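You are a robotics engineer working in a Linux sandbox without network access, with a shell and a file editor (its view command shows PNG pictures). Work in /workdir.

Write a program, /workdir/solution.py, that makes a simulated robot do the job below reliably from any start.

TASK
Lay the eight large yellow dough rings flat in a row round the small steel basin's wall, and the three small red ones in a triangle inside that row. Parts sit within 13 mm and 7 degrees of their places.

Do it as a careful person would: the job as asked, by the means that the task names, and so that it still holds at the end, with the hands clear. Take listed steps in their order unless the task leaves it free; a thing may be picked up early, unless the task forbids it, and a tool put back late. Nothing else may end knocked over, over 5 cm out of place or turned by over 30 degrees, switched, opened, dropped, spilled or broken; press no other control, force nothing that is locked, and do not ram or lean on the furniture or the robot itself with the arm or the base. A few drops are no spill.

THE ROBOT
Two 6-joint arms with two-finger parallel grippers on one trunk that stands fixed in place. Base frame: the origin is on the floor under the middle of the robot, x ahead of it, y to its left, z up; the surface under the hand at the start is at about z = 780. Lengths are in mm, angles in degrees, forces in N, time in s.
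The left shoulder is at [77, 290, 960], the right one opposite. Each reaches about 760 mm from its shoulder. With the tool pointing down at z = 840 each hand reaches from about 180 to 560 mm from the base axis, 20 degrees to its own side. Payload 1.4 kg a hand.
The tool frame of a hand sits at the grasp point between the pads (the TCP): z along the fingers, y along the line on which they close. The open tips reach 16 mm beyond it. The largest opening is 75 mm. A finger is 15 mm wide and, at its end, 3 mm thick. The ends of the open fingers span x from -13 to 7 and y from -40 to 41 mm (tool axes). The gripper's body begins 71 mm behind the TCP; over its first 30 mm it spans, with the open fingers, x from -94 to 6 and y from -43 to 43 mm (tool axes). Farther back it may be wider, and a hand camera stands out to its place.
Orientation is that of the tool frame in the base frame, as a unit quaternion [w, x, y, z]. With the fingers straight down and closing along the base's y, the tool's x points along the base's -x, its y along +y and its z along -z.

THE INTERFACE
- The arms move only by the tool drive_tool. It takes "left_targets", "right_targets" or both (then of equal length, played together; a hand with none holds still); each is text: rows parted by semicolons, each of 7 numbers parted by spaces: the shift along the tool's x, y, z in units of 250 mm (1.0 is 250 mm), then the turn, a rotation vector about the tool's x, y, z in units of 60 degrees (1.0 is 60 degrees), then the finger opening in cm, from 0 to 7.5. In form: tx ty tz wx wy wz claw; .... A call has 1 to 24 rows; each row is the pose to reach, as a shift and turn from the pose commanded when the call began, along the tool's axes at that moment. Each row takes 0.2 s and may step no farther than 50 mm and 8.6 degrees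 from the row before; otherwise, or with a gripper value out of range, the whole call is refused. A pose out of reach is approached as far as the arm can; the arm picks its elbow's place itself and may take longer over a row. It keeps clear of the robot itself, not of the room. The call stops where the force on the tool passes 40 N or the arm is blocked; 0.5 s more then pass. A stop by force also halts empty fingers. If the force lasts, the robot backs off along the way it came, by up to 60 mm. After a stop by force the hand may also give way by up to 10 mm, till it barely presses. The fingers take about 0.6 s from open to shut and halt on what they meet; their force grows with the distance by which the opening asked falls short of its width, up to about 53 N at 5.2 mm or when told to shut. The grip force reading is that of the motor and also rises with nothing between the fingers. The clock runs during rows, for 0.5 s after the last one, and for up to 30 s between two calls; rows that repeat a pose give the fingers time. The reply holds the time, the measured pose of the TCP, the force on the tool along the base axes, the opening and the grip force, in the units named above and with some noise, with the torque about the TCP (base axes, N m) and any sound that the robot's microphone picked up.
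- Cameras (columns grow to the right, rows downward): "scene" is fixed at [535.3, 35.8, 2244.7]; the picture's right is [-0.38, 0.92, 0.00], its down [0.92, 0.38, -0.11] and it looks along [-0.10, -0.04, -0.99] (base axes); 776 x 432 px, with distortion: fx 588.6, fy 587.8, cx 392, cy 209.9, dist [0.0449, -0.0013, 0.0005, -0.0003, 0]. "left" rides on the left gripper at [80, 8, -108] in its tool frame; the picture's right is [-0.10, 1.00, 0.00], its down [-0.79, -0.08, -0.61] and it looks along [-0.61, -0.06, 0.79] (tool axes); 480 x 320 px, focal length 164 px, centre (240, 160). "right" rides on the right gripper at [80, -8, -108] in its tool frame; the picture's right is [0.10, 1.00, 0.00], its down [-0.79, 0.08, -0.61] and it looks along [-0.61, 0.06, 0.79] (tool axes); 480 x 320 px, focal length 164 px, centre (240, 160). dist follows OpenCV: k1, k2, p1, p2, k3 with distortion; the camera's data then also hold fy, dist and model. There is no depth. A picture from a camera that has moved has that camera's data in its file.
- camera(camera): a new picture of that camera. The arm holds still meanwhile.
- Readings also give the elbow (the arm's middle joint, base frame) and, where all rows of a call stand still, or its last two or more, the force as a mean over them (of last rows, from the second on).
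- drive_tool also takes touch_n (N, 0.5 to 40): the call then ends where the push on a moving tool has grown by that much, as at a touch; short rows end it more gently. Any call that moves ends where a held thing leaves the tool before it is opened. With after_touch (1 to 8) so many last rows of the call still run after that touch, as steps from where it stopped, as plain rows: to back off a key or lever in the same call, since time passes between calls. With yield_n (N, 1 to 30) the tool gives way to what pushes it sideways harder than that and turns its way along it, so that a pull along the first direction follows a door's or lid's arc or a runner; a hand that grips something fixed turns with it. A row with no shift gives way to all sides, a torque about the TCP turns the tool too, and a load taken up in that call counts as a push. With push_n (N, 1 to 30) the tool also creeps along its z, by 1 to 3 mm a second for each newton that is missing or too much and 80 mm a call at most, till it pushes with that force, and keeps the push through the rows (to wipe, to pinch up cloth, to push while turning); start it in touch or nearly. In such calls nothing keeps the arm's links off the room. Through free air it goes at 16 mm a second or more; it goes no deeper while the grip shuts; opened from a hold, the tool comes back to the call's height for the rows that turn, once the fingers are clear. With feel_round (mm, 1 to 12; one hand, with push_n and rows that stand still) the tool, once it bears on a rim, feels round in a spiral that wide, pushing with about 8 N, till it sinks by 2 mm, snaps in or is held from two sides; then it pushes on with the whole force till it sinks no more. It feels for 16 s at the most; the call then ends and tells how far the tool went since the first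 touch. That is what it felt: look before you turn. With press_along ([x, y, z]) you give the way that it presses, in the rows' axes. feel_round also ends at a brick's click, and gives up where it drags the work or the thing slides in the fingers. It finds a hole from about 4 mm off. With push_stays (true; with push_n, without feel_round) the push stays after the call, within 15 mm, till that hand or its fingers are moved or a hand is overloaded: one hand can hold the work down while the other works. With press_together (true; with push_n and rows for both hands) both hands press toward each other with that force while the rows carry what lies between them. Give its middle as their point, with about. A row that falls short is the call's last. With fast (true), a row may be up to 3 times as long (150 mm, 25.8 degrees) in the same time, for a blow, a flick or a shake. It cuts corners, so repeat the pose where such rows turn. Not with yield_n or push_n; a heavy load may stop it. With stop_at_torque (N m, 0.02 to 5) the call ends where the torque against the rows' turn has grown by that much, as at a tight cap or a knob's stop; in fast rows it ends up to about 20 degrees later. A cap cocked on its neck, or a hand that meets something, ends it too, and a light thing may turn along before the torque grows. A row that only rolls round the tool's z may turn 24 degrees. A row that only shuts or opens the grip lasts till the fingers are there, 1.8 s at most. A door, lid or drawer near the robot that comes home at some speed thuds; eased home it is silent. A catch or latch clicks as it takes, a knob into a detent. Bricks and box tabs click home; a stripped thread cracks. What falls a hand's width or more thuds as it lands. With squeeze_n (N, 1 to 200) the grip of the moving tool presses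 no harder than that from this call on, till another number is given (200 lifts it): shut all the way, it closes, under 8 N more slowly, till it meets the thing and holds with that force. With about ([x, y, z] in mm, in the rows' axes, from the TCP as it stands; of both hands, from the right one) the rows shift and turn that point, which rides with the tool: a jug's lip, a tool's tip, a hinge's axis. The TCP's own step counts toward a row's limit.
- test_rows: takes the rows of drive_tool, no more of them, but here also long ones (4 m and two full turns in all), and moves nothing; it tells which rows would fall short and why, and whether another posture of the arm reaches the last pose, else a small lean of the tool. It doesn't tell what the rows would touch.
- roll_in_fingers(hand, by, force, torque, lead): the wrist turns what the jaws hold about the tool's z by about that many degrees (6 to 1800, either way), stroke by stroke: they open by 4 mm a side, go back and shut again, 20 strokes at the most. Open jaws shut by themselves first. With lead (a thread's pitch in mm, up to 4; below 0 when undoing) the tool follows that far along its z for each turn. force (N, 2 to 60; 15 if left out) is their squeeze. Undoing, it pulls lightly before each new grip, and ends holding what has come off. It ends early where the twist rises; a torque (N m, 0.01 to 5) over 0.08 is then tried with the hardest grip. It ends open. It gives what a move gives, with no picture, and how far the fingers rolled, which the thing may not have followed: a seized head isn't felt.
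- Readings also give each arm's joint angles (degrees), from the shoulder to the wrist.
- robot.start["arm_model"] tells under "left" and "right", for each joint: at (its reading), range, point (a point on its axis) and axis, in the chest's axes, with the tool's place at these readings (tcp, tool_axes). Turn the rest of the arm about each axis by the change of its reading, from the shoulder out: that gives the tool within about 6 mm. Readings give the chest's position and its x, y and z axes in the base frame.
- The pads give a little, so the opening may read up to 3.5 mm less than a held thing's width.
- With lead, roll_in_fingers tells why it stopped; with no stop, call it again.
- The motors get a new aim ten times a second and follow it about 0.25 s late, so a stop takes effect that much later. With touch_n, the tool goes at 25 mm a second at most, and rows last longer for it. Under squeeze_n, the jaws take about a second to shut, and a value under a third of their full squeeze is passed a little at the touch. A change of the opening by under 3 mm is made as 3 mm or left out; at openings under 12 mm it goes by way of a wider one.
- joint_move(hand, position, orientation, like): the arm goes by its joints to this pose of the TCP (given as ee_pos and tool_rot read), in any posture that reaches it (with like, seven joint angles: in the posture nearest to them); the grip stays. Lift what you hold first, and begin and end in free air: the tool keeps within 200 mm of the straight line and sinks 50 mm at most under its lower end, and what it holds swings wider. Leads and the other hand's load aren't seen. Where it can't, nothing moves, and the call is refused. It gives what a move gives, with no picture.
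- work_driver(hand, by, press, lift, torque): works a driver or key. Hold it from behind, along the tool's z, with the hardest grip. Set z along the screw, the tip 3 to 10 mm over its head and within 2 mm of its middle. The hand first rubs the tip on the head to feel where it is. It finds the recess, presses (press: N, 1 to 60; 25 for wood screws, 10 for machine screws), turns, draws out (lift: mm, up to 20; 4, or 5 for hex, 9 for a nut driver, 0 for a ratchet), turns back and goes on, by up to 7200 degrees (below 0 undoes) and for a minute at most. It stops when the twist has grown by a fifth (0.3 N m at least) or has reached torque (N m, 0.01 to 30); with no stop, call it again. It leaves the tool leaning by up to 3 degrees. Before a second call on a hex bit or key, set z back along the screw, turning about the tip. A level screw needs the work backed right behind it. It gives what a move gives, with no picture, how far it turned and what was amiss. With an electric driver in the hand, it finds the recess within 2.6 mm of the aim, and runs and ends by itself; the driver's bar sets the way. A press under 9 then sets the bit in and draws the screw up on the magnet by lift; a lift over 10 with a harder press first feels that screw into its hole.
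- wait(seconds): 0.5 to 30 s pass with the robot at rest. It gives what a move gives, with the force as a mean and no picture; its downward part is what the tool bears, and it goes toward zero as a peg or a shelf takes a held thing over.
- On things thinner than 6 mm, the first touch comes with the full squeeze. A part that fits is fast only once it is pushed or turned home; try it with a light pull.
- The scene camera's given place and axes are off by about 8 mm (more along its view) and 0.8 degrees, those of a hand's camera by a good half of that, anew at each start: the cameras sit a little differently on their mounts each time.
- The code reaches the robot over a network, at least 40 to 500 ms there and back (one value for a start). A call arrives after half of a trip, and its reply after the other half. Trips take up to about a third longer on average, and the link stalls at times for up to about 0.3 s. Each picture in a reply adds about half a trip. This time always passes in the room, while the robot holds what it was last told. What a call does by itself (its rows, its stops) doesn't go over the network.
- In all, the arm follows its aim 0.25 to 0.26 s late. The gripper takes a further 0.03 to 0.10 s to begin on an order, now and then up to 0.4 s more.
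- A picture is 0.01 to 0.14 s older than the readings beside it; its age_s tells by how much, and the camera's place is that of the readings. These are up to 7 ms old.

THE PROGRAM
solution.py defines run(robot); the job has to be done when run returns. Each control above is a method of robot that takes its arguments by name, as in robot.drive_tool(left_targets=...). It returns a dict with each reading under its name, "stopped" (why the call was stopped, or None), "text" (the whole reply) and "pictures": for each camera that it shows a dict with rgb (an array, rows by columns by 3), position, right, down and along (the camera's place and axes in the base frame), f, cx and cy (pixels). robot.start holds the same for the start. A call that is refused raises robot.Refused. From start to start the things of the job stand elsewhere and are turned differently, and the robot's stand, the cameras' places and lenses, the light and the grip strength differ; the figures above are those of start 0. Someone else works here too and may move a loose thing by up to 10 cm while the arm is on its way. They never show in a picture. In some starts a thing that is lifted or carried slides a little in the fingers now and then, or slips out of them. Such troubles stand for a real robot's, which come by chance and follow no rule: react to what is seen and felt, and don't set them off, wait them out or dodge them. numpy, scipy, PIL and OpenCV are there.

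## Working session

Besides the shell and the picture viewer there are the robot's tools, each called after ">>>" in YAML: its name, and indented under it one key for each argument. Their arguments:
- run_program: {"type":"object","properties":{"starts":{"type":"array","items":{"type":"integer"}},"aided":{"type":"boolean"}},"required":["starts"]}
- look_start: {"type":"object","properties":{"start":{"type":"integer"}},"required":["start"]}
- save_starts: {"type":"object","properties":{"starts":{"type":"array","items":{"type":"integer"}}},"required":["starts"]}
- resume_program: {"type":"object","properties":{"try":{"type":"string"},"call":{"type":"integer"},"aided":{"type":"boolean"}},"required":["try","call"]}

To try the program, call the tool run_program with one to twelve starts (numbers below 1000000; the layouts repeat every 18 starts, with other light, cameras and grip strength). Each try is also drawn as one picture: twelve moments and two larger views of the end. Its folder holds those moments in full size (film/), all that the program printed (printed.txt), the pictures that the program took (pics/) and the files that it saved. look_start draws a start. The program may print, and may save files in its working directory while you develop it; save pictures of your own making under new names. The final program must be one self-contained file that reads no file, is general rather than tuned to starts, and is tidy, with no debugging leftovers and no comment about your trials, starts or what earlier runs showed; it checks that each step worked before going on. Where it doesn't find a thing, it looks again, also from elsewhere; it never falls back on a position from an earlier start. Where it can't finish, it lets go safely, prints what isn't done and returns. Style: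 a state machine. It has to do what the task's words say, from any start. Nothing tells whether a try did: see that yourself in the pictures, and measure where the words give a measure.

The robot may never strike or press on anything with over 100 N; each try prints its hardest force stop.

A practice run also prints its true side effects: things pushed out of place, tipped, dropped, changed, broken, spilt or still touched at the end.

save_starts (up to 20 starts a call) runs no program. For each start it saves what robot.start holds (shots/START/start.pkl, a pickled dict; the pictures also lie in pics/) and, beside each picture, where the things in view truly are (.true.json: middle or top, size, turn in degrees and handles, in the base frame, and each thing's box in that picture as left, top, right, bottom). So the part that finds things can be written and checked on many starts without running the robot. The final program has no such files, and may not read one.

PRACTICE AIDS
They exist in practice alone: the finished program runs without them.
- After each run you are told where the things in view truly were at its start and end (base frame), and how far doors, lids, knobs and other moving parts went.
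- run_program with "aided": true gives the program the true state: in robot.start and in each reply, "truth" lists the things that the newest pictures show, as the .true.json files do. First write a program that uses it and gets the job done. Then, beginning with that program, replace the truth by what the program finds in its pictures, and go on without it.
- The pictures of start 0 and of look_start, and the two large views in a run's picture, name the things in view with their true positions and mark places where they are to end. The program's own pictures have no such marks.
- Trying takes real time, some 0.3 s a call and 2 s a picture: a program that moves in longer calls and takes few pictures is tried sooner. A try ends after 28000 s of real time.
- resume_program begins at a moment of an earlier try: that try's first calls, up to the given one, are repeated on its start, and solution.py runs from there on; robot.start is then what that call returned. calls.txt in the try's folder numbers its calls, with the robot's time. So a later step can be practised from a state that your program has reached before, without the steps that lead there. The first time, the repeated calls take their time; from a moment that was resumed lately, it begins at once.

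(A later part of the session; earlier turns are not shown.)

>>> run_program:
  starts: [5,7,11,14,0,9]
  aided: true

```text
start 5: the program ran to its end; ended at 929 s after 422 calls; force stops 0; side effects: rg red broken; picture: runs/033_start5/film.png
truly, at the start (base frame, mm): small steel basin middle [455.0, -65.0, 799.0], turned -87.0 degrees; large yellow dough ring middle [394.0, 383.0, 797.0], turned -168.0 degrees; large yellow dough ring middle [394.0, 299.0, 797.0], turned -133.0 degrees; large yellow dough ring middle [402.0, 215.0, 797.0], turned -160.0 degrees; large yellow dough ring middle [391.0, 114.0, 797.0], turned 30.0 degrees; large yellow dough ring middle [477.0, 389.0, 797.0], turned 94.0 degrees; large yellow dough ring middle [485.0, 302.0, 797.0], turned -162.0 degrees; large yellow dough ring middle [489.0, 215.0, 797.0], turned -10.0 degrees; large yellow dough ring middle [517.0, 127.0, 797.0], turned 8.0 degrees; small red dough ring middle [421.0, -356.0, 797.0], turned 94.0 degrees; small red dough ring middle [410.0, -463.0, 797.0], turned -58.0 degrees; small red dough ring middle [352.0, -506.0, 797.0], turned -42.0 degrees; narrow pastry board middle [426.0, -409.0, 786.0], turned -114.0 degrees; wide pastry board middle [441.0, 257.0, 786.0], turned -87.0 degrees
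truly, at the end (base frame, mm): small steel basin middle [457.0, -65.0, 799.0], turned -86.0 degrees; large yellow dough ring middle [405.0, -9.0, 789.0], turned -161.0 degrees; large yellow dough ring middle [456.0, 11.0, 789.0], turned 131.0 degrees; large yellow dough ring middle [381.0, -64.0, 789.0], turned -154.0 degrees; large yellow dough ring middle [533.0, -68.0, 789.0], turned 4.0 degrees; large yellow dough ring middle [511.0, -13.0, 789.0], turned 72.0 degrees; large yellow dough ring middle [404.0, -113.0, 789.0], turned -131.0 degrees; large yellow dough ring middle [457.0, -137.0, 789.0], turned -71.0 degrees; large yellow dough ring middle [513.0, -118.0, 789.0], turned -87.0 degrees; small red dough ring middle [443.0, -88.0, 789.0], turned 166.0 degrees; small red dough ring middle [483.0, -65.0, 789.0], turned -153.0 degrees; small red dough ring middle [443.0, -43.0, 789.0], turned -146.0 degrees; bottle cap middle [460.0, 642.0, 1028.0], turned -90.0 degrees; green water bottle middle [460.0, 642.0, 907.0], turned -90.0 degrees; narrow pastry board middle [429.0, -411.0, 786.0], turned -112.0 degrees
truly, parts that move: kitchen scale tare button slides from 0 (shut) to 2 (open) mm: -0 at the start, -0 to -0 on the way, -0 at the end; hanging ring turns from -1 (shut) to 100 (open) degrees: -0.4 at the start, -0.4 to -0.4 on the way, -0.4 at the end
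carry was cut short: the ring is no longer in the fingers
lay was cut short: the ring is no longer in the fingers
All rings lie in their places.
clock 929 calls 422 real 1531

start 7: the program ran to its end; ended at 1501 s after 578 calls; force stops 0; side effects: none; picture: runs/033_start7/film.png
truly, at the start (base frame, mm): small steel basin middle [466.0, -108.0, 799.0], turned -93.0 degrees; large yellow dough ring middle [328.0, 400.0, 797.0], turned -62.0 degrees; large yellow dough ring middle [311.0, 316.0, 797.0], turned -175.0 degrees; large yellow dough ring middle [273.0, 215.0, 793.0], turned -140.0 degrees; large yellow dough ring middle [321.0, 107.0, 797.0], turned -123.0 degrees; large yellow dough ring middle [441.0, 368.0, 797.0], turned 81.0 degrees; large yellow dough ring middle [428.0, 281.0, 797.0], turned -175.0 degrees; large yellow dough ring middle [431.0, 200.0, 797.0], turned 85.0 degrees; large yellow dough ring middle [443.0, 85.0, 793.0], turned -111.0 degrees; small red dough ring middle [296.0, -387.0, 791.0], turned 18.0 degrees; small red dough ring middle [377.0, -307.0, 797.0], turned -79.0 degrees; small red dough ring middle [398.0, -500.0, 792.0], turned -165.0 degrees; wide pastry board middle [375.0, 247.0, 786.0], turned -100.0 degrees; narrow pastry board middle [355.0, -375.0, 786.0], turned -90.0 degrees
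truly, at the end (base frame, mm): small steel basin middle [423.0, -79.0, 799.0], turned -93.0 degrees; large yellow dough ring middle [328.0, 400.0, 797.0], turned -62.0 degrees; large yellow dough ring middle [311.0, 316.0, 797.0], turned -175.0 degrees; large yellow dough ring middle [273.0, 215.0, 793.0], turned -140.0 degrees; large yellow dough ring middle [321.0, 107.0, 797.0], turned -123.0 degrees; large yellow dough ring middle [441.0, 368.0, 797.0], turned 81.0 degrees; large yellow dough ring middle [428.0, 281.0, 797.0], turned -175.0 degrees; large yellow dough ring middle [431.0, 200.0, 797.0], turned 85.0 degrees; large yellow dough ring middle [443.0, 85.0, 793.0], turned -111.0 degrees; small red dough ring middle [296.0, -387.0, 791.0], turned 18.0 degrees; small red dough ring middle [377.0, -307.0, 797.0], turned -79.0 degrees; small red dough ring middle [398.0, -500.0, 792.0], turned -165.0 degrees; narrow pastry board middle [355.0, -375.0, 786.0], turned -90.0 degrees; wide pastry board middle [375.0, 247.0, 786.0], turned -100.0 degrees
truly, parts that move: kitchen scale tare button slides from 0 (shut) to 2 (open) mm: -0 at the start, -0 to -0 on the way, -0 at the end
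^^^^
  File "solution.py", line 679, in drive
    reply = self.robot.drive_tool(**{self.side + "_targets": text}, **options)
  File "solution.py", line 1629, in call
    if _L["clock"] > LIMIT: raise KeyError("dev limit")
                            ^^^^^^^^^^^^^^^^^^^^^^^^^^^
KeyError: 'dev limit'

clock 1501 calls 578 real 2002

start 11: the program ran to its end; ended at 1145 s after 551 calls; force stops 0; side effects: rg red broken; picture: runs/033_start11/film.png
truly, at the start (base frame, mm): small steel basin middle [492.0, -59.0, 799.0], turned -88.0 degrees; large yellow dough ring middle [454.0, 446.0, 797.0], turned -15.0 degrees; large yellow dough ring middle [426.0, 320.0, 797.0], turned -136.0 degrees; large yellow dough ring middle [429.0, 235.0, 797.0], turned -163.0 degrees; large yellow dough ring middle [374.0, 121.0, 793.0], turned 122.0 degrees; large yellow dough ring middle [547.0, 407.0, 797.0], turned 75.0 degrees; large yellow dough ring middle [516.0, 318.0, 797.0], turned -165.0 degrees; large yellow dough ring middle [516.0, 231.0, 797.0], turned -13.0 degrees; large yellow dough ring middle [514.0, 148.0, 797.0], turned -74.0 degrees; small red dough ring middle [476.0, -235.0, 797.0], turned -65.0 degrees; small red dough ring middle [416.0, -285.0, 797.0], turned -172.0 degrees; small red dough ring middle [509.0, -420.0, 792.0], turned 177.0 degrees; narrow pastry board middle [444.0, -324.0, 786.0], turned -85.0 degrees; bottle cap middle [510.0, 692.0, 1028.0], turned -90.0 degrees; green water bottle middle [510.0, 692.0, 907.0], turned -90.0 degrees; wide pastry board middle [470.0, 275.0, 786.0], turned -90.0 degrees
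truly, at the end (base frame, mm): small steel basin middle [485.0, -61.0, 799.0], turned -86.0 degrees; large yellow dough ring middle [543.0, -111.0, 789.0], turned -47.0 degrees; large yellow dough ring middle [478.0, 16.0, 789.0], turned 143.0 degrees; large yellow dough ring middle [431.0, -108.0, 789.0], turned 174.0 degrees; large yellow dough ring middle [558.0, -57.0, 789.0], turned 0.0 degrees; large yellow dough ring middle [409.0, -60.0, 789.0], turned 45.0 degrees; large yellow dough ring middle [534.0, -3.0, 789.0], turned -150.0 degrees; large yellow dough ring middle [485.0, -137.0, 789.0], turned -45.0 degrees; large yellow dough ring middle [430.0, -9.0, 789.0], turned -56.0 degrees; small red dough ring middle [475.0, -82.0, 789.0], turned -90.0 degrees; small red dough ring middle [508.0, -60.0, 789.0], turned -172.0 degrees; small red dough ring middle [471.0, -36.0, 789.0], turned 133.0 degrees; green water bottle middle [510.0, 692.0, 907.0], turned -90.0 degrees; narrow pastry board middle [444.0, -324.0, 786.0], turned -85.0 degrees
truly, parts that move: hanging ring turns from -1 (shut) to 100 (open) degrees: -0.4 at the start, -0.4 to -0.4 on the way, -0.4 at the end; kitchen scale tare button slides from 0 (shut) to 2 (open) mm: -0 at the start, -0 to -0 on the way, -0 at the end
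Not done: 1 of the 8 yellow rings are not flat in their places.
clock 1145 calls 551 real 1778

start 14: the program ran to its end; ended at 1209 s after 573 calls; force stops 0; side effects: rg yellow broken; rg red broken; picture: runs/033_start14/film.png
truly, at the start (base frame, mm): small steel basin middle [449.0, -52.0, 799.0], turned 88.0 degrees; large yellow dough ring middle [302.0, 459.0, 792.0], turned -30.0 degrees; large yellow dough ring middle [344.0, 331.0, 797.0], turned -135.0 degrees; large yellow dough ring middle [348.0, 246.0, 797.0], turned -162.0 degrees; large yellow dough ring middle [346.0, 158.0, 797.0], turned 11.0 degrees; large yellow dough ring middle [460.0, 453.0, 794.0], turned 79.0 degrees; large yellow dough ring middle [467.0, 330.0, 797.0], turned -36.0 degrees; large yellow dough ring middle [435.0, 244.0, 797.0], turned -12.0 degrees; large yellow dough ring middle [434.0, 161.0, 797.0], turned -73.0 degrees; small red dough ring middle [414.0, -281.0, 797.0], turned -25.0 degrees; small red dough ring middle [303.0, -401.0, 793.0], turned 121.0 degrees; small red dough ring middle [398.0, -455.0, 794.0], turned 40.0 degrees; bottle cap middle [410.0, 692.0, 1028.0], turned -90.0 degrees; green water bottle middle [410.0, 692.0, 907.0], turned -90.0 degrees; wide pastry board middle [389.0, 287.0, 786.0], turned -89.0 degrees; narrow pastry board middle [359.0, -380.0, 786.0], turned -99.0 degrees
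truly, at the end (base frame, mm): small steel basin middle [449.0, -52.0, 799.0], turned 88.0 degrees; large yellow dough ring middle [376.0, -49.0, 789.0], turned 59.0 degrees; large yellow dough ring middle [503.0, 0.0, 789.0], turned 105.0 degrees; large yellow dough ring middle [452.0, 24.0, 789.0], turned 113.0 degrees; large yellow dough ring middle [522.0, -54.0, 789.0], turned -13.0 degrees; large yellow dough ring middle [397.0, 2.0, 789.0], turned -176.0 degrees; large yellow dough ring middle [397.0, -106.0, 789.0], turned -1.0 degrees; large yellow dough ring middle [498.0, -103.0, 789.0], turned -102.0 degrees; large yellow dough ring middle [447.0, -128.0, 789.0], turned -62.0 degrees; small red dough ring middle [471.0, -52.0, 789.0], turned -72.0 degrees; small red dough ring middle [436.0, -75.0, 789.0], turned -163.0 degrees; small red dough ring middle [434.0, -26.0, 789.0], turned -176.0 degrees; narrow pastry board middle [358.0, -380.0, 786.0], turned -98.0 degrees; wide pastry board middle [389.0, 287.0, 786.0], turned -89.0 degrees
truly, parts that move: hanging ring turns from -1 (shut) to 100 (open) degrees: -0.4 at the start, -0.4 to -0.4 on the way, -0.4 at the end; kitchen scale tare button slides from 0 (shut) to 2 (open) mm: -0 at the start, -0 to -0 on the way, -0 at the end
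lay was cut short: the ring is no longer in the fingers
Not done: 1 of the 3 red rings are not flat in their places.
clock 1208 calls 573 real 1976

start 0: the program ran to its end; ended at 1117 s after 612 calls; force stops 0; side effects: rg red broken; rg red broken; picture: runs/033_start0/film.png
truly, at the start (base frame, mm): small steel basin middle [547.0, -106.0, 799.0], turned -87.0 degrees; large yellow dough ring middle [404.0, 393.0, 797.0], turned 47.0 degrees; large yellow dough ring middle [343.0, 293.0, 794.0], turned 155.0 degrees; large yellow dough ring middle [331.0, 205.0, 794.0], turned 128.0 degrees; large yellow dough ring middle [371.0, 97.0, 797.0], turned 178.0 degrees; large yellow dough ring middle [487.0, 358.0, 797.0], turned 84.0 degrees; large yellow dough ring middle [507.0, 264.0, 797.0], turned -55.0 degrees; large yellow dough ring middle [466.0, 185.0, 797.0], turned -21.0 degrees; large yellow dough ring middle [452.0, 103.0, 797.0], turned -82.0 degrees; small red dough ring middle [390.0, -306.0, 797.0], turned -104.0 degrees; small red dough ring middle [430.0, -397.0, 797.0], turned -13.0 degrees; small red dough ring middle [349.0, -483.0, 797.0], turned -48.0 degrees; wide pastry board middle [426.0, 235.0, 786.0], turned -98.0 degrees; narrow pastry board middle [397.0, -422.0, 786.0], turned -98.0 degrees
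truly, at the end (base frame, mm): small steel basin middle [547.0, -106.0, 799.0], turned -88.0 degrees; large yellow dough ring middle [500.0, -165.0, 789.0], turned 170.0 degrees; large yellow dough ring middle [471.0, -112.0, 789.0], turned 83.0 degrees; large yellow dough ring middle [593.0, -48.0, 789.0], turned 58.0 degrees; large yellow dough ring middle [616.0, -103.0, 789.0], turned 172.0 degrees; large yellow dough ring middle [541.0, -37.0, 789.0], turned 58.0 degrees; large yellow dough ring middle [490.0, -59.0, 789.0], turned -50.0 degrees; large yellow dough ring middle [550.0, -182.0, 789.0], turned -5.0 degrees; large yellow dough ring middle [599.0, -160.0, 789.0], turned -120.0 degrees; small red dough ring middle [566.0, -108.0, 789.0], turned -80.0 degrees; small red dough ring middle [533.0, -83.0, 789.0], turned 48.0 degrees; small red dough ring middle [531.0, -131.0, 789.0], turned -2.0 degrees; bottle cap middle [460.0, 642.0, 1028.0], turned -90.0 degrees; narrow pastry board middle [398.0, -422.0, 786.0], turned -97.0 degrees; green water bottle middle [460.0, 642.0, 907.0], turned -90.0 degrees
truly, parts that move: kitchen scale tare button slides from 0 (shut) to 2 (open) mm: -0 at the start, -0 to -0 on the way, -0 at the end; hanging ring turns from -1 (shut) to 100 (open) degrees: -0.4 at the start, -0.4 to -0.4 on the way, -0.4 at the end
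carry was cut short: the ring is no longer in the fingers
lay was cut short: the ring is no longer in the fingers
All rings lie in their places.
clock 1117 calls 612 real 1790

start 9: the program ran to its end; ended at 1502 s after 645 calls; force stops 0; side effects: rg yellow is still touched; picture: runs/033_start9/film.png
truly, at the start (base frame, mm): small steel basin middle [552.0, -143.0, 799.0], turned -89.0 degrees; large yellow dough ring middle [463.0, 355.0, 797.0], turned -160.0 degrees; large yellow dough ring middle [464.0, 231.0, 797.0], turned -137.0 degrees; large yellow dough ring middle [465.0, 147.0, 797.0], turned -164.0 degrees; large yellow dough ring middle [474.0, 34.0, 797.0], turned 93.0 degrees; large yellow dough ring middle [553.0, 315.0, 797.0], turned 90.0 degrees; large yellow dough ring middle [554.0, 227.0, 797.0], turned -166.0 degrees; large yellow dough ring middle [552.0, 141.0, 797.0], turned -14.0 degrees; large yellow dough ring middle [561.0, 30.0, 797.0], turned 168.0 degrees; small red dough ring middle [539.0, -323.0, 797.0], turned 155.0 degrees; small red dough ring middle [539.0, -396.0, 797.0], turned -74.0 degrees; small red dough ring middle [446.0, -516.0, 797.0], turned -39.0 degrees; bottle cap middle [560.0, 592.0, 1028.0], turned -90.0 degrees; green water bottle middle [560.0, 592.0, 907.0], turned -90.0 degrees; narrow pastry board middle [514.0, -425.0, 786.0], turned -117.0 degrees; wide pastry board middle [507.0, 186.0, 786.0], turned -91.0 degrees
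truly, at the end (base frame, mm): small steel basin middle [550.0, -142.0, 799.0], turned -89.0 degrees; large yellow dough ring middle [551.0, -219.0, 789.0], turned 102.0 degrees; large yellow dough ring middle [593.0, -87.0, 789.0], turned -149.0 degrees; large yellow dough ring middle [465.0, 147.0, 797.0], turned -164.0 degrees; large yellow dough ring middle [621.0, -140.0, 789.0], turned 93.0 degrees; large yellow dough ring middle [542.0, -67.0, 789.0], turned -41.0 degrees; large yellow dough ring middle [536.0, 51.0, 797.0], turned -177.0 degrees; large yellow dough ring middle [464.0, 51.0, 797.0], turned 125.0 degrees; large yellow dough ring middle [600.0, -192.0, 789.0], turned 80.0 degrees; small red dough ring middle [539.0, -323.0, 797.0], turned 155.0 degrees; small red dough ring middle [539.0, -396.0, 797.0], turned -74.0 degrees; small red dough ring middle [446.0, -516.0, 797.0], turned -39.0 degrees; wide pastry board middle [507.0, 186.0, 786.0], turned -91.0 degrees; striped board middle [822.0, 259.0, 788.0], turned -73.0 degrees; dough scrap middle [876.0, -17.0, 794.0]; bottle cap middle [560.0, 592.0, 1028.0], turned -90.0 degrees
truly, parts that move: hanging ring turns from -1 (shut) to 100 (open) degrees: -0.4 at the start, -0.4 to -0.4 on the way, -0.4 at the end; kitchen scale tare button slides from 0 (shut) to 2 (open) mm: -0 at the start, -0 to -0 on the way, -0 at the end
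^^^^
  File "solution.py", line 679, in drive
    reply = self.robot.drive_tool(**{self.side + "_targets": text}, **options)
  File "solution.py", line 1629, in call
    if _L["clock"] > LIMIT: raise KeyError("dev limit")
                            ^^^^^^^^^^^^^^^^^^^^^^^^^^^
KeyError: 'dev limit'

clock 1501 calls 645 real 2090
```

```bash
cd /workdir/runs && head -70 033_start7/dbg.txt | cut -c1-220
```

```text
== SURVEY t=0 call=0
  scene scale 1.0101 turn -0.77
  table [ 483.6 -128.7] 11 placed 0 phase {'yellow': 0, 'red': 0} basin err [0.8 2.9] TRUE 
   in basin 
== CALIBRATE t=10 call=5
left seen 0 rim None pairs 0 tips [1, 1] mount [4.3 1.6 1. ] offsets [0. 0. 0. 0. 0. 0.] [0. 0. 0.]
left seen 6 rim None pairs 5 tips [1, 2] mount [4.7 1.8 0.5] offsets [-0.1  1.9  0.8  0.9 -1.2  1.5] [ 27.5 -12.3  -0.1]
left seen 12 rim None pairs 8 tips [2, 3] mount [ 4.7  1.4 -0.1] offsets [-0.7 -2.4  2.6  4.1 -2.5  1.2] [ 46.9 -16.4   1.1]
left seen 5 rim [442.9 -93.4 821.9] pairs 5 tips [3, 4] mount [3.9 1.6 0.7] offsets [ 1.2 -0.9  2.1  3.8 -2.3  2.7] [47.2 -7.2  2.8]
left seen 3 rim [435.2 -97.6 819.4] pairs 3 tips [4, 5] mount [3.9 1.7 0.9] offsets [ 0.3 -0.1  1.7  3.6 -2.8  1.9] [45.6 -9.   2.8]
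left seen 5 rim [439.6 -95.  816.9] pairs 5 tips [5, 6] mount [4.1 1.6 1. ] offsets [ 0.4 -0.3  2.   3.  -2.4  2. ] [ 43.9 -10.6   2.4]
right seen 0 rim [427.6 -70.  829.9] pairs 1 tips [1, 1] mount [-4.3 -2.1  1.4] offsets [-3.2  1.3  0.6 -0.   1.8 -0.2] [ 40.8 -27.3  -0.5]
right seen 3 rim None pairs 1 tips [2, 2] mount [-4.1 -2.7  0.5] offsets [-9.  -0.4  1.8  3.2 -0.9  0.5] [52.9  9.   0.6]
right seen 4 rim None pairs 2 tips [3, 2] mount [-4.6 -2.2  1.7] offsets [-10.8  -1.2   1.1   4.5  -0.3  -7.5] [52.7 29.3  1.1]
right seen 3 rim [ 475.7 -118.9  807.4] pairs 1 tips [3, 2] mount [-4.6 -2.2  1.7] offsets [-11.4  -0.    1.3   2.6  -0.5  -5.3] [49.9 31.9  1.5]
== SURVEY t=116 call=63
  table [440.9 -99.3] 11 placed 0 phase {'yellow': 0, 'red': 0} basin err [1.  2.4] TRUE 
   in basin 
== DECIDE t=116 call=64
  transfer right yellow [339.7  88.4 797. ] tilt 0 -> [515.9 -99.3 789. ]  cost 0.3 slant -5 wrist [ -2.4   4.3 102. ] tries 0
== APPROACH t=116 call=64
  hover NONE guess tilt 0 dir 0 true d [-0.3 -0.9  0. ] tilt 0
== SURVEY t=133 call=69
  table [440.9 -99.3] 11 placed 0 phase {'yellow': 0, 'red': 0} basin err [1.  2.4] TRUE 
   in basin 
== DECIDE t=142 call=73
  transfer right yellow [293.7 198.4 792.4] tilt 20 -> [515.9 -99.3 789. ]  cost 0.3 slant -10 wrist [ -5.3 -10.4  86.1] tries 0
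== APPROACH t=142 call=73
  hover NONE guess tilt 20 dir 171 true d [-1.3 -1.1  0.6] tilt 20
== SURVEY t=157 call=78
  table [440.9 -99.3] 11 placed 0 phase {'yellow': 0, 'red': 0} basin err [1.1 2.4] TRUE 
   in basin 
== DECIDE t=162 call=81
  transfer right yellow [339.6  88.3 797. ] tilt 0 -> [515.9 -99.3 789. ]  cost 0.3 slant -5 wrist [-3.4  4.5 89.9] tries 0
== APPROACH t=162 call=81
  hover NONE guess tilt 0 dir 0 true d [-0.3 -0.8  0. ] tilt 0
== SURVEY t=178 call=86
  table [440.9 -99.4] 11 placed 0 phase {'yellow': 0, 'red': 0} basin err [1.1 2.3] TRUE 
   in basin 
== DECIDE t=187 call=90
  transfer right yellow [339.6  88.4 797. ] tilt 0 -> [515.9 -99.4 789. ]  cost 0.3 slant -5 wrist [-3.4  4.5 89.8] tries 0
== APPROACH t=187 call=90
  hover NONE guess tilt 0 dir 0 true d [-0.2 -0.8  0. ] tilt 0
== SURVEY t=203 call=95
  table [440.9 -99.4] 11 placed 0 phase {'yellow': 0, 'red': 0} basin err [1.1 2.3] TRUE 
   in basin 
== DECIDE t=212 call=99
  transfer right yellow [293.6 198.4 792.4] tilt 20 -> [515.9 -99.4 789. ]  cost 0.3 slant -10 wrist [ -5.3 -10.4  86.1] tries 0
== APPROACH t=212 call=99
  hover NONE guess tilt 20 dir 171 true d [-1.3 -1.1  0.6] tilt 20
== SURVEY t=227 call=104
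  table [440.9 -99.4] 11 placed 0 phase {'yellow': 0, 'red': 0} basin err [1.1 2.3] TRUE 
   in basin 
== DECIDE t=233 call=107
  transfer right yellow [339.7  88.4 797. ] tilt 0 -> [515.9 -99.4 789. ]  cost 0.3 slant -5 wrist [-3.4  4.5 89.9] tries 0
== APPROACH t=233 call=107
  hover NONE guess tilt 0 dir 0 true d [-0.4 -0.9  0. ] tilt 0
== SURVEY t=249 call=112
  table [441.  -99.4] 11 placed 0 phase {'yellow': 0, 'red': 0} basin err [1.1 2.3] TRUE 
   in basin 
== DECIDE t=257 call=116
  transfer right yellow [293.6 198.4 792.4] tilt 20 -> [516.  -99.4 789. ]  cost 0.3 slant -10 wrist [ -4.8 -10.4  86. ] tries 0
== APPROACH t=257 call=116
  hover NONE guess tilt 20 dir 170 true d [-1.3 -1.1  0.6] tilt 20
== SURVEY t=272 call=121
  table [440.9 -99.3] 11 placed 0 phase {'yellow': 0, 'red': 0} basin err [1.1 2.4] TRUE 
   in basin 
== DECIDE t=278 call=124
  transfer right yellow [339.6  88.5 797. ] tilt 0 -> [515.9 -99.3 789. ]  cost 0.3 slant -5 wrist [ -2.4   4.3 102. ] tries 0
== APPROACH t=278 call=124
```

```bash
cd /workdir/runs && for s in 5 11 14 0; do echo "#### $s"; grep -E "transfer|stroke|  down|laid|STOPPED|held" 033_start$s/dbg.txt | awk '/transfer .* red/{f=1} /transfer .* yellow/{f=0} f' | cut -c1-170 | grep -v "as was asked\|changed by as much"; done
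```

```text
#### 5
  transfer right red [ 419.3 -476.6  797. ] tilt 0 -> [493.1 -74.  789. ]  cost 0.0 slant 0 wrist [ -2.7  -1.1 -93.9] tries 0
  down [ 0.5 -0.1 -2.4] bend 70
    stroke 33.5 / 8.0
  STOPPED drive_tool stopped in row 1 (right hand): the held thing left the tool; the commanded pose is now the
  held [-1.  0. 11.] [0. 0.] -> d [ 1.6  0.3 -0.4] [ 1.1 -2.7] q 0.83 sq 1.0 w 34.5 exp tilt 0 true d [1.7 4.  0.2] tilt 0
  held [-1.  0. 11.] [0. 0.] -> d [0.7 0.6 0.1] [ 5.8 -1.4] q 0.76 sq 1.4 w 34.5 exp tilt 0 true d [ 3.3 -1.4  0.8] tilt 1
  held [-1.  0. 11.] [0. 0.] -> d [ 1.   0.6 -0. ] [ 6.5 -2. ] q 0.80 sq 1.7 w 34.5 exp tilt 0 true d [ 4.   1.7 -0.6] tilt 1
  held [-1.  0. 11.] [0. 0.] -> d [0.9 0.6 0.1] [ 5.6 -2.6] q 0.69 sq 1.7 w 34.5 exp tilt 0 true d [2.3 1.7 0.4] tilt 1
  laid [0.3 0.1 0.6] bend 52
  transfer right red [ 430.8 -368.6  797. ] tilt 0 -> [454.9 -96.1 789. ]  cost 0.0 slant 0 wrist [-2.8 -1.  -2.4] tries 0
  down [ 0.1  0.3 -0.8] bend 75
    stroke 33.4 / 3.2
  held [-1.  0. 11.] [0. 0.] -> d [ 1.   0.6 -1.2] [-2.6 -2.4] q 0.86 sq 2.2 w 33.1 exp tilt 1 true d [-0.4 -3.4  0. ] tilt 1
  held [-1.  0. 11.] [0. 0.] -> d [0.  2.4 0. ] [-2.4 -5.5] q 0.64 sq 1.6 w 33.1 exp tilt 1 true d [ 2.  -1.5  0.3] tilt 1
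  held [-1.  0. 11.] [0. 0.] -> d [ 1.   0.5 -1.6] [-0.   0.3] q 0.71 sq 2.0 w 33.1 exp tilt 1 true d [ 3.  -0.2  0.1] tilt 1
  held [-1.  0. 11.] [0. 0.] -> d [ 0.5  1.2 -1.2] [-1.5 -1.5] q 0.68 sq 1.8 w 33.1 exp tilt 0 true d [ 2.  -0.1  0.6] tilt 1
  laid [-1.5  0.5  1.5] bend 48
  transfer right red [ 360.4 -522.5  792.8] tilt 35 -> [454.9 -52.  789. ]  cost 1.0 slant -10 wrist [ 14.4  18.9 -80.6] tries 0
  transfer right red [ 360.4 -522.5  797. ] tilt 0 -> [454.9 -52.  789. ]  cost 0.0 slant 0 wrist [  -2.8   -0.9 -106.7] tries 1
  down [-0.  -2.   7.2] bend 58
  STOPPED drive_tool stopped in row 2 (right hand): the held thing left the tool; the commanded pose is now the
    stroke 34.5 / 1.4
  held [-1.  0. 11.] [0. 0.] -> d [ 0.1  0.3 -1.5] [ 9.7 -3.2] q 0.76 sq 1.1 w 34.5 exp tilt 0 true d [ 7.1  1.3 -7.8] tilt 0
  held [-1.  0. 11.] [0. 0.] -> d [-0.6  1.1  0.1] [14. -2.] q 0.52 sq 0.6 w 34.5 exp tilt 5 true d [ 6.   0.1 -6.3] tilt 4
  held [-1.  0. 11.] [0. 0.] -> d [-0.6  1.2  0.1] [14.  -2.6] q 0.51 sq 0.6 w 34.5 exp tilt 5 true d [ 6.1  0.1 -6.3] tilt 4
  transfer right red [458.4 -59.9 789. ] tilt 0 -> [454.9 -51.9 789. ]  cost 1.6 slant -15 wrist [ -1.5 -16.1 -94.1] tries 0
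  down [-0.3  0.1 -6.8] bend 54
  transfer right red [458.4 -59.8 789. ] tilt 0 -> [454.8 -52.  789. ]  cost 1.4 slant -15 wrist [ -1.4 -16.1 -94.2] tries 1
  down [ 0.7 -0.3 -3.4] bend 54
  STOPPED drive_tool stopped in row 2 (right hand): the held thing left the tool; the commanded pose is now the
    stroke 32.6 / 5.5
  held [-1.   0.  12.4] [-15.   0.] -> d [ 2.   0.1 -1.2] [-0.3  0.8] q 0.76 sq 0.6 w 34.2 exp tilt 0 true d [ 6.6 -0.6  0. ] tilt 0
  held [-1.   0.  12.4] [-15.   0.] -> d [ 2.  -0.1 -1.4] [-1.5  1.1] q 0.74 sq 1.1 w 34.2 exp tilt 0 true d [ 4.   0.7 -0.1] tilt 0
  held [-1.   0.  12.4] [-15.   0.] -> d [ 1.3 -0.1 -0.1] [2.  4.9] q 0.55 sq 0.5 w 34.2 exp tilt 0 true d [-0.1 -1.7  0.6] tilt 0
  held [-1.   0.  12.4] [-15.   0.] -> d [1.2 0.  0.1] [1.9 4.2] q 0.59 sq 0.5 w 34.2 exp tilt 0 true d [-0.1 -1.7  0.5] tilt 0
#### 11
  transfer right red [ 407.5 -293.5  797. ] tilt 0 -> [502.9 -69.4 789. ]  cost 0.4 slant -10 wrist [-12.9   3.7  21.3] tries 0
  down [-1.2 -1.5 -4.9] bend 63
    stroke 34.7 / 0.4
  held [-1.  0. 12.] [-10.   0.] -> d [ 5.   0.3 -1.7] [-0.1 -0. ] q 0.82 sq 1.0 w 34.8 exp tilt 0 true d [ 5.2 -0.5 -0.6] tilt 0
  held [-1.  0. 12.] [-10.   0.] -> d [ 5.2  0.4 -2. ] [-2.1  0.8] q 0.75 sq 0.8 w 34.8 exp tilt 5 true d [ 4.7  1.  -1.7] tilt 5
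  held [-1.  0. 12.] [-10.   0.] -> d [ 5.   0.3 -2.5] [1.5 0.9] q 0.70 sq 0.8 w 34.8 exp tilt 5 true d [ 4.  -1.8 -1. ] tilt 5
  held [-1.  0. 12.] [-10.   0.] -> d [ 5.   0.4 -2.1] [-0.4  1.2] q 0.79 sq 0.8 w 34.8 exp tilt 5 true d [ 4.5 -1.6 -0.5] tilt 5
  laid [-1.   1.2  0. ] bend 43
  transfer right red [ 467.8 -244.   797. ] tilt 0 -> [464.6 -91.5 789. ]  cost 0.0 slant 0 wrist [-3.7  0.5 -7.1] tries 0
  down [ 1.9  0.7 -3.5] bend 56
  STOPPED drive_tool stopped in row 2 (right hand): the held thing left the tool; the commanded pose is now the
    stroke 35.4 / 0.1
  STOPPED drive_tool stopped in row 1 (right hand): the held thing left the tool; the commanded pose is now the
  held [-1.  0. 11.] [0. 0.] -> NONE sq 0.1 w 34.1 exp tilt 0 true d [-1.6  1.4 52.1] tilt 0
  transfer right red [ 500.6 -430.3  791.2] tilt 27 -> [464.6 -91.5 789. ]  cost 1.8 slant -25 wrist [-2.2 -1.1 14.9] tries 0
  down [  1.9  -0.6 -15.7] bend 27
  transfer right red [ 469.7 -243.1  797. ] tilt 0 -> [464.6 -91.5 789. ]  cost 2.0 slant 0 wrist [-3.7  0.5  9. ] tries 1
  transfer right red [ 469.7 -243.1  800.4] tilt 14 -> [464.6 -91.5 789. ]  cost 0.1 slant -5 wrist [ 0.5 -7.7 60.9] tries 2
  down [-0.3 -0.2 -4.6] bend 59
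    stroke 34.1 / 8.9
  STOPPED drive_tool stopped in row 1 (right hand): the held thing left the tool; the commanded pose is now the
  held [-1.  -0.   9.8] [-5.8  0.3] -> d [ 2.5 -0.3  1.2] [6.9 1.3] q 0.87 sq 1.7 w 34.6 exp tilt 16 true d [ 0.4 -1.1  3.6] tilt 1
  held [-1.  -0.   9.8] [-5.8  0.3] -> NONE sq 1.2 w 34.6 exp tilt 1 true d [ 1.5 -0.1  3.8] tilt 15
  held [-1.  -0.   9.8] [-5.8  0.3] -> d [2.3 0.  0.8] [10.5  4.1] q 0.63 sq 1.1 w 34.6 exp tilt 1 true d [2.8 0.5 3.5] tilt 15
  held [-1.  -0.   9.8] [-5.8  0.3] -> d [ 3.2 -0.   0.5] [63.2 -6.9] q 0.81 sq 2.1 w 34.6 exp tilt 1 true d [2.6 0.2 4.1] tilt 15
  laid [ 1.2 -0.5 -2.6] bend 44
  transfer right red [ 500.6 -430.3  791.2] tilt 27 -> [464.6 -47.3 789. ]  cost 1.8 slant -25 wrist [-2.3 -1.4 20.3] tries 1
  transfer right red [ 500.6 -430.3  791.3] tilt 27 -> [464.6 -47.3 789. ]  cost 1.8 slant -25 wrist [-2.  -1.3 20.3] tries 2
  transfer right red [ 500.6 -430.3  791.3] tilt 27 -> [464.6 -47.3 789. ]  cost 1.8 slant -25 wrist [-2.3 -3.  14.6] tries 3
  down [  1.6   4.3 -10.9] bend 30
  transfer right red [ 500.6 -430.4  791.2] tilt 27 -> [464.6 -47.3 789. ]  cost 1.8 slant -25 wrist [-2.1 -0.  20.5] tries 4
  transfer right red [ 500.7 -430.3  791.3] tilt 27 -> [464.6 -47.3 789. ]  cost 1.8 slant -25 wrist [-2.5 -3.5 14.5] tries 5
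  down [-0.2  1.5 -4.3] bend 29
  STOPPED drive_tool stopped in row 2 (right hand): the held thing left the tool; the commanded pose is now the
    stroke 32.2 / 3.0
  held [-1.   0.  10.1] [-24.5  -0.2] -> d [ 2.1  0.5 -0.2] [ 1.3 -1. ] q 0.86 sq 1.7 w 34.7 exp tilt 27 true d [ 4.6  1.  -1.5] tilt 26
  held [-1.   0.  10.1] [-24.5  -0.2] -> d [1.4 1.3 0.3] [-1.2 -0.4] q 0.68 sq 1.4 w 34.7 exp tilt 5 true d [ 7.3  1.3 -0.7] tilt 6
  held [-1.   0.  10.1] [-24.5  -0.2] -> NONE sq 1.6 w 34.7 exp tilt 5 true d [ 0.7 -0.3 -1.4] tilt 6
  held [-1.   0.  10.1] [-24.5  -0.2] -> NONE sq 1.4 w 34.7 exp tilt 5 true d [ 2.5 -0.2 -1.2] tilt 6
  laid [0.2 1.  1.3] bend 47
#### 14
  transfer right red [ 426.4 -286.2  797. ] tilt 0 -> [487.  -57.2 789. ]  cost 0.1 slant -5 wrist [-6.3  0.6 18.8] tries 0
  down [ 0.7 -0.2  5.7] bend 70
  STOPPED drive_tool stopped in row 2 (right hand): the held thing left the tool; the commanded pose is now the
    stroke 34.3 / 0.9
  held [-1.   0.  11.5] [-5.  0.] -> d [-3.5  0.5 -1.5] [4.3 0.4] q 0.74 sq 1.3 w 34.3 exp tilt 0 true d [ 3.2  1.2 -9. ] tilt 1
  held [-1.   0.  11.5] [-5.  0.] -> d [-3.3  0.  -1.2] [3.5 6.3] q 0.65 sq 1.3 w 34.3 exp tilt 0 true d [ 3.5  1.6 -8.6] tilt 2
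  held [-1.   0.  11.5] [-5.  0.] -> d [-3.2  0.3 -1.8] [4.4 1.5] q 0.71 sq 0.8 w 34.3 exp tilt 1 true d [ 3.  -2.1 -9.1] tilt 2
  held [-1.   0.  11.5] [-5.  0.] -> d [-3.1  0.4 -1.8] [5.  0.8] q 0.65 sq 1.4 w 34.3 exp tilt 1 true d [ 4.1 -1.5 -8.6] tilt 2
  laid [-4.2  3.6  7. ] bend 39
  transfer right red [474.3 -56.2 789. ] tilt 0 -> [487.  -57.2 789. ]  cost 0.1 slant -5 wrist [ -4.5  -4.9 -53.5] tries 1
  down [ 1.6  0.3 -3. ] bend 42
  STOPPED drive_tool stopped in row 2 (right hand): the held thing left the tool; the commanded pose is now the
    stroke 33.9 / 1.3
  held [-1.   0.  11.5] [-5.  0.] -> d [ 0.1  0.2 -1.9] [-2.6  1.2] q 0.86 sq 1.0 w 33.9 exp tilt 0 true d [ 0.6 -0.1  1.3] tilt 0
  held [-1.   0.  11.5] [-5.  0.] -> d [ 0.   0.4 -1.9] [-2.7 -1. ] q 0.85 sq 1.7 w 33.9 exp tilt 0 true d [1.1 0.3 0.3] tilt 1
  held [-1.   0.  11.5] [-5.  0.] -> d [-0.4 -0.  -1.3] [-1.4  2.7] q 0.82 sq 2.0 w 33.9 exp tilt 0 true d [ 1.4 -2.   0.3] tilt 0
  held [-1.   0.  11.5] [-5.  0.] -> d [-0.3  0.  -1.5] [-1.   1.4] q 0.83 sq 1.8 w 33.9 exp tilt 0 true d [ 0.8 -2.1  0.4] tilt 0
  laid [0.1 0.2 1.4] bend 40
  transfer right red [ 317.7 -406.4  792.1] tilt 31 -> [448.7 -79.4 789. ]  cost 0.9 slant 10 wrist [-19.9  12.6   0.9] tries 0
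  down [0.5 0.3 0.1] bend 31
    stroke 34.3 / 7.9
  STOPPED drive_tool stopped in row 1 (right hand): the held thing left the tool; the commanded pose is now the
  held [-1.  -0.  12.3] [ 8.4 -2.5] -> d [ 2.5  0.4 -3.6] [2.3 3.9] q 0.89 sq 1.1 w 34.7 exp tilt 31 true d [ 3.4 -2.3 -1.9] tilt 38
  held [-1.  -0.  12.3] [ 8.4 -2.5] -> NONE sq 1.5 w 34.7 exp tilt 4 true d [ 2.6  1.5 -0.6] tilt 12
  held [-1.  -0.  12.3] [ 8.4 -2.5] -> d [ 1.6  0.9 -1.8] [6.7 1.6] q 0.77 sq 1.0 w 34.7 exp tilt 4 true d [ 3.4  0.9 -0.4] tilt 11
  held [-1.  -0.  12.3] [ 8.4 -2.5] -> d [ 2.4  0.6 -3.6] [6.2 7.4] q 0.73 sq 1.0 w 34.7 exp tilt 4 true d [ 2.5  0.4 -0.5] tilt 11
  laid [-1.9 -0.3  2.3] bend 31
  transfer right red [ 411.7 -459.5  792.7] tilt 34 -> [448.6 -35.2 789. ]  cost 1.2 slant -20 wrist [ 12.2 -12.5  -8.8] tries 0
  down [ 2.4 -1.1 -5. ] bend 51
  STOPPED drive_tool stopped in row 2 (right hand): the held thing left the tool; the commanded pose is now the
    stroke 34.7 / 0.1
  held [-0.8 -0.2 11.1] [-24.3   0.3] -> d [-0.6  0.5  1. ] [ 1.1 -2.2] q 0.91 sq 0.4 w 34.7 exp tilt 38 true d [-0.4  1.7  3.4] tilt 35
  held [-0.8 -0.2 11.1] [-24.3   0.3] -> d [-1.2  1.1  1.4] [ 1.5 -0.9] q 0.85 sq 0.7 w 34.7 exp tilt 5 true d [1.6 2.1 2.1] tilt 5
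  held [-0.8 -0.2 11.1] [-24.3   0.3] -> d [-1.3  0.9  1.5] [ 2.  -0.9] q 0.91 sq 1.0 w 34.7 exp tilt 5 true d [-1.4  1.8  2.6] tilt 5
  held [-0.8 -0.2 11.1] [-24.3   0.3] -> d [-1.8  0.7  2.5] [ 3.2 -1. ] q 0.93 sq 0.3 w 34.7 exp tilt 5 true d [-2.1  1.9  3.6] tilt 5
  laid [1.4 0.  2.1] bend 55
  transfer right red [445.7 -32.4 789. ] tilt 0 -> [448.5 -35.2 789. ]  cost 0.1 slant 0 wrist [ -1.4  -0.8 -97.4] tries 1
  down [ 1.3 -0.8 -9.1] bend 57
  transfer right red [445.7 -32.4 789. ] tilt 0 -> [448.5 -35.2 789. ]  cost 0.1 slant 0 wrist [ -1.4  -0.8 -97.4] tries 2
  down [  0.7  -2.2 -10.1] bend 58
  transfer right red [445.7 -32.4 789. ] tilt 0 -> [448.5 -35.2 789. ]  cost 0.1 slant 0 wrist [ -1.4  -0.8 -97.4] tries 3
  down [  1.    0.5 -10. ] bend 56
  transfer right red [445.8 -32.4 789. ] tilt 0 -> [448.6 -35.2 789. ]  cost 0.1 slant 0 wrist [ -1.4  -0.8 -97.4] tries 4
  down [ 1.3  0.  -9.2] bend 56
  transfer right red [445.8 -32.3 789. ] tilt 0 -> [448.6 -35.2 789. ]  cost 0.1 slant 0 wrist [ -1.3  -0.8 -97.4] tries 5
  down [ 2.  -1.4 -9.5] bend 56
  transfer right red [445.8 -32.3 789. ] tilt 0 -> [448.6 -35.2 789. ]  cost 0.1 slant 0 wrist [ -1.3  -0.9 -97.4] tries 6
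  down [ 0.8 -2.5 -9.4] bend 56
  transfer right red [445.8 -32.4 789. ] tilt 0 -> [448.6 -35.2 789. ]  cost 0.1 slant 0 wrist [ -1.3  -0.9 -97.4] tries 7
  down [  1.1  -0.4 -10.2] bend 57
#### 0
  transfer right red [ 425.6 -420.2  797. ] tilt 0 -> [ 572.6 -128.   789. ]  cost 1.1 slant -15 wrist [-20.6  -3.6  -8.4] tries 0
  down [-0.2  0.6 -5.4] bend 62
    stroke 32.8 / 6.7
  held [-1.   0.  12.4] [-15.   0.] -> NONE sq 0.0 w 34.2 exp tilt 0 true d [14.8 -1.6 48.3] tilt 0
  transfer right red [ 387.3 -329.3  797. ] tilt 0 -> [ 572.5 -128.   789. ]  cost 1.1 slant -15 wrist [-19.2   5.   24.8] tries 0
  down [ 1.5  0.9 -0.3] bend 48
    stroke 33.5 / 10.6
  STOPPED drive_tool stopped in row 1 (right hand): the held thing left the tool; the commanded pose is now the
  held [-1.   0.  12.4] [-15.   0.] -> NONE sq 0.0 w 34.6 exp tilt 1 true d [11.2 -2.8 50.6] tilt 0
  transfer right red [ 344.  -506.8  797. ] tilt 0 -> [ 572.5 -128.1  789. ]  cost 1.1 slant -15 wrist [ -5.  -16.5 -92.8] tries 0
  down [-0.6 -1.6 -3.6] bend 56
  STOPPED drive_tool stopped in row 2 (right hand): the held thing left the tool; the commanded pose is now the
    stroke 32.4 / 3.1
  held [-1.   0.  12.4] [-15.   0.] -> NONE sq 0.1 w 34.6 exp tilt 1 true d [14.   7.8 51.3] tilt 0
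  transfer right red [ 352.5 -512.4  797. ] tilt 0 -> [ 572.6 -128.   789. ]  cost 3.1 slant -15 wrist [ -4.9 -16.5 -92.8] tries 1
  down [ 1.1 -0.5 -6.3] bend 59
  STOPPED drive_tool stopped in row 2 (right hand): the held thing left the tool; the commanded pose is now the
    stroke 32.8 / 3.9
  held [-1.   0.  12.4] [-15.   0.] -> NONE sq 0.0 w 34.6 exp tilt 1 true d [14.2  9.4 49.4] tilt 0
  transfer right red [ 393.9 -330.1  797. ] tilt 0 -> [ 572.6 -128.1  789. ]  cost 3.1 slant -15 wrist [-19.4  -7.2 -22.5] tries 1
  down [-1.5 -0.4 -3.1] bend 50
    stroke 33.1 / 1.6
  held [-1.   0.  12.4] [-15.   0.] -> d [ 3.7  0.3 -3.1] [ 0.8 -4.7] q 0.66 sq 1.2 w 33.1 exp tilt 0 true d [ 5.7 -0.7  0.7] tilt 0
  held [-1.   0.  12.4] [-15.   0.] -> d [ 3.3  0.5 -2.3] [-1.5 -4.3] q 0.69 sq 1.9 w 33.1 exp tilt 5 true d [ 4.8  1.  -1. ] tilt 5
  held [-1.   0.  12.4] [-15.   0.] -> d [ 3.7  0.2 -2. ] [-6.3 -0.6] q 0.73 sq 1.2 w 33.1 exp tilt 3 true d [ 4.6 -1.9 -1. ] tilt 3
  held [-1.   0.  12.4] [-15.   0.] -> d [ 3.6  0.6 -2.6] [-3.8 -6.6] q 0.73 sq 1.6 w 33.1 exp tilt 3 true d [ 5.4 -1.3 -0.5] tilt 3
  laid [-1.1  1.2  1.6] bend 35
  transfer right red [ 427.  -418.9  797. ] tilt 0 -> [ 534.5 -149.6  789. ]  cost 2.3 slant -10 wrist [-13.3   4.9  37.6] tries 1
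  down [-0.7  0.1 -7.3] bend 69
  transfer right red [ 427.  -419.2  797. ] tilt 0 -> [ 534.5 -149.6  789. ]  cost 4.3 slant -10 wrist [-13.3   4.9  37.7] tries 2
  down [-0.3  0.1 -8.5] bend 69
  transfer right red [ 361.3 -517.8  797. ] tilt 0 -> [ 534.6 -149.5  789. ]  cost 4.3 slant -10 wrist [-15.2   0.5   9.6] tries 2
  down [-1.2  0.7 -4.6] bend 64
  STOPPED drive_tool stopped in row 2 (right hand): the held thing left the tool; the commanded pose is now the
    stroke 32.4 / 3.8
  held [-1. -0. 12.] [-10.   0.] -> d [ 3.8  0.2 -1.1] [-3.3 -0.5] q 0.78 sq 0.8 w 34.9 exp tilt 1 true d [4.8 0.1 1.6] tilt 0
  held [-1. -0. 12.] [-10.   0.] -> NONE sq 1.3 w 34.9 exp tilt 0 true d [5.8 0.5 0. ] tilt 1
  held [-1. -0. 12.] [-10.   0.] -> NONE sq 1.5 w 34.9 exp tilt 1 true d [ 5.2 -1.3  0.9] tilt 2
  held [-1. -0. 12.] [-10.   0.] -> d [ 4.  -0.5 -2. ] [-1.3  1.7] q 0.66 sq 1.5 w 34.9 exp tilt 1 true d [ 4.8 -1.3  0.5] tilt 1
  laid [-1.8 -1.4 14.8] bend 35
  transfer right red [ 427.1 -419.1  797. ] tilt 0 -> [ 534.5 -105.4  789. ]  cost 0.9 slant -5 wrist [  -3.9   -6.  -106.8] tries 3
  down [ 1.  -0.7 -4.8] bend 66
    stroke 34.6 / 0.0
  held [-1.   0.  11.5] [-5.  0.] -> d [1.4 0.  0.1] [-5.1  0.7] q 0.95 sq 0.5 w 34.6 exp tilt 1 true d [1.7 2.5 0.7] tilt 0
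  held [-1.   0.  11.5] [-5.  0.] -> NONE sq 1.0 w 34.6 exp tilt 0 true d [ 2.4 -3.8  3.1] tilt 1
  held [-1.   0.  11.5] [-5.  0.] -> d [ 0.6 -1.6  0.5] [0.9 3.1] q 0.63 sq 0.7 w 34.6 exp tilt 2 true d [0.1 0.6 0.8] tilt 2
  held [-1.   0.  11.5] [-5.  0.] -> d [ 2.1 -0.7 -1.7] [-0.2 -0.5] q 0.59 sq 0.3 w 34.6 exp tilt 2 true d [ 0.3 -0.6  1.3] tilt 2
  held [-1.   0.  11.5] [-5.  0.] -> d [ 2.  -0.8 -1.6] [-0.2 -0.3] q 0.58 sq 0.3 w 34.6 exp tilt 2 true d [ 0.3 -0.4  1.9] tilt 2
```

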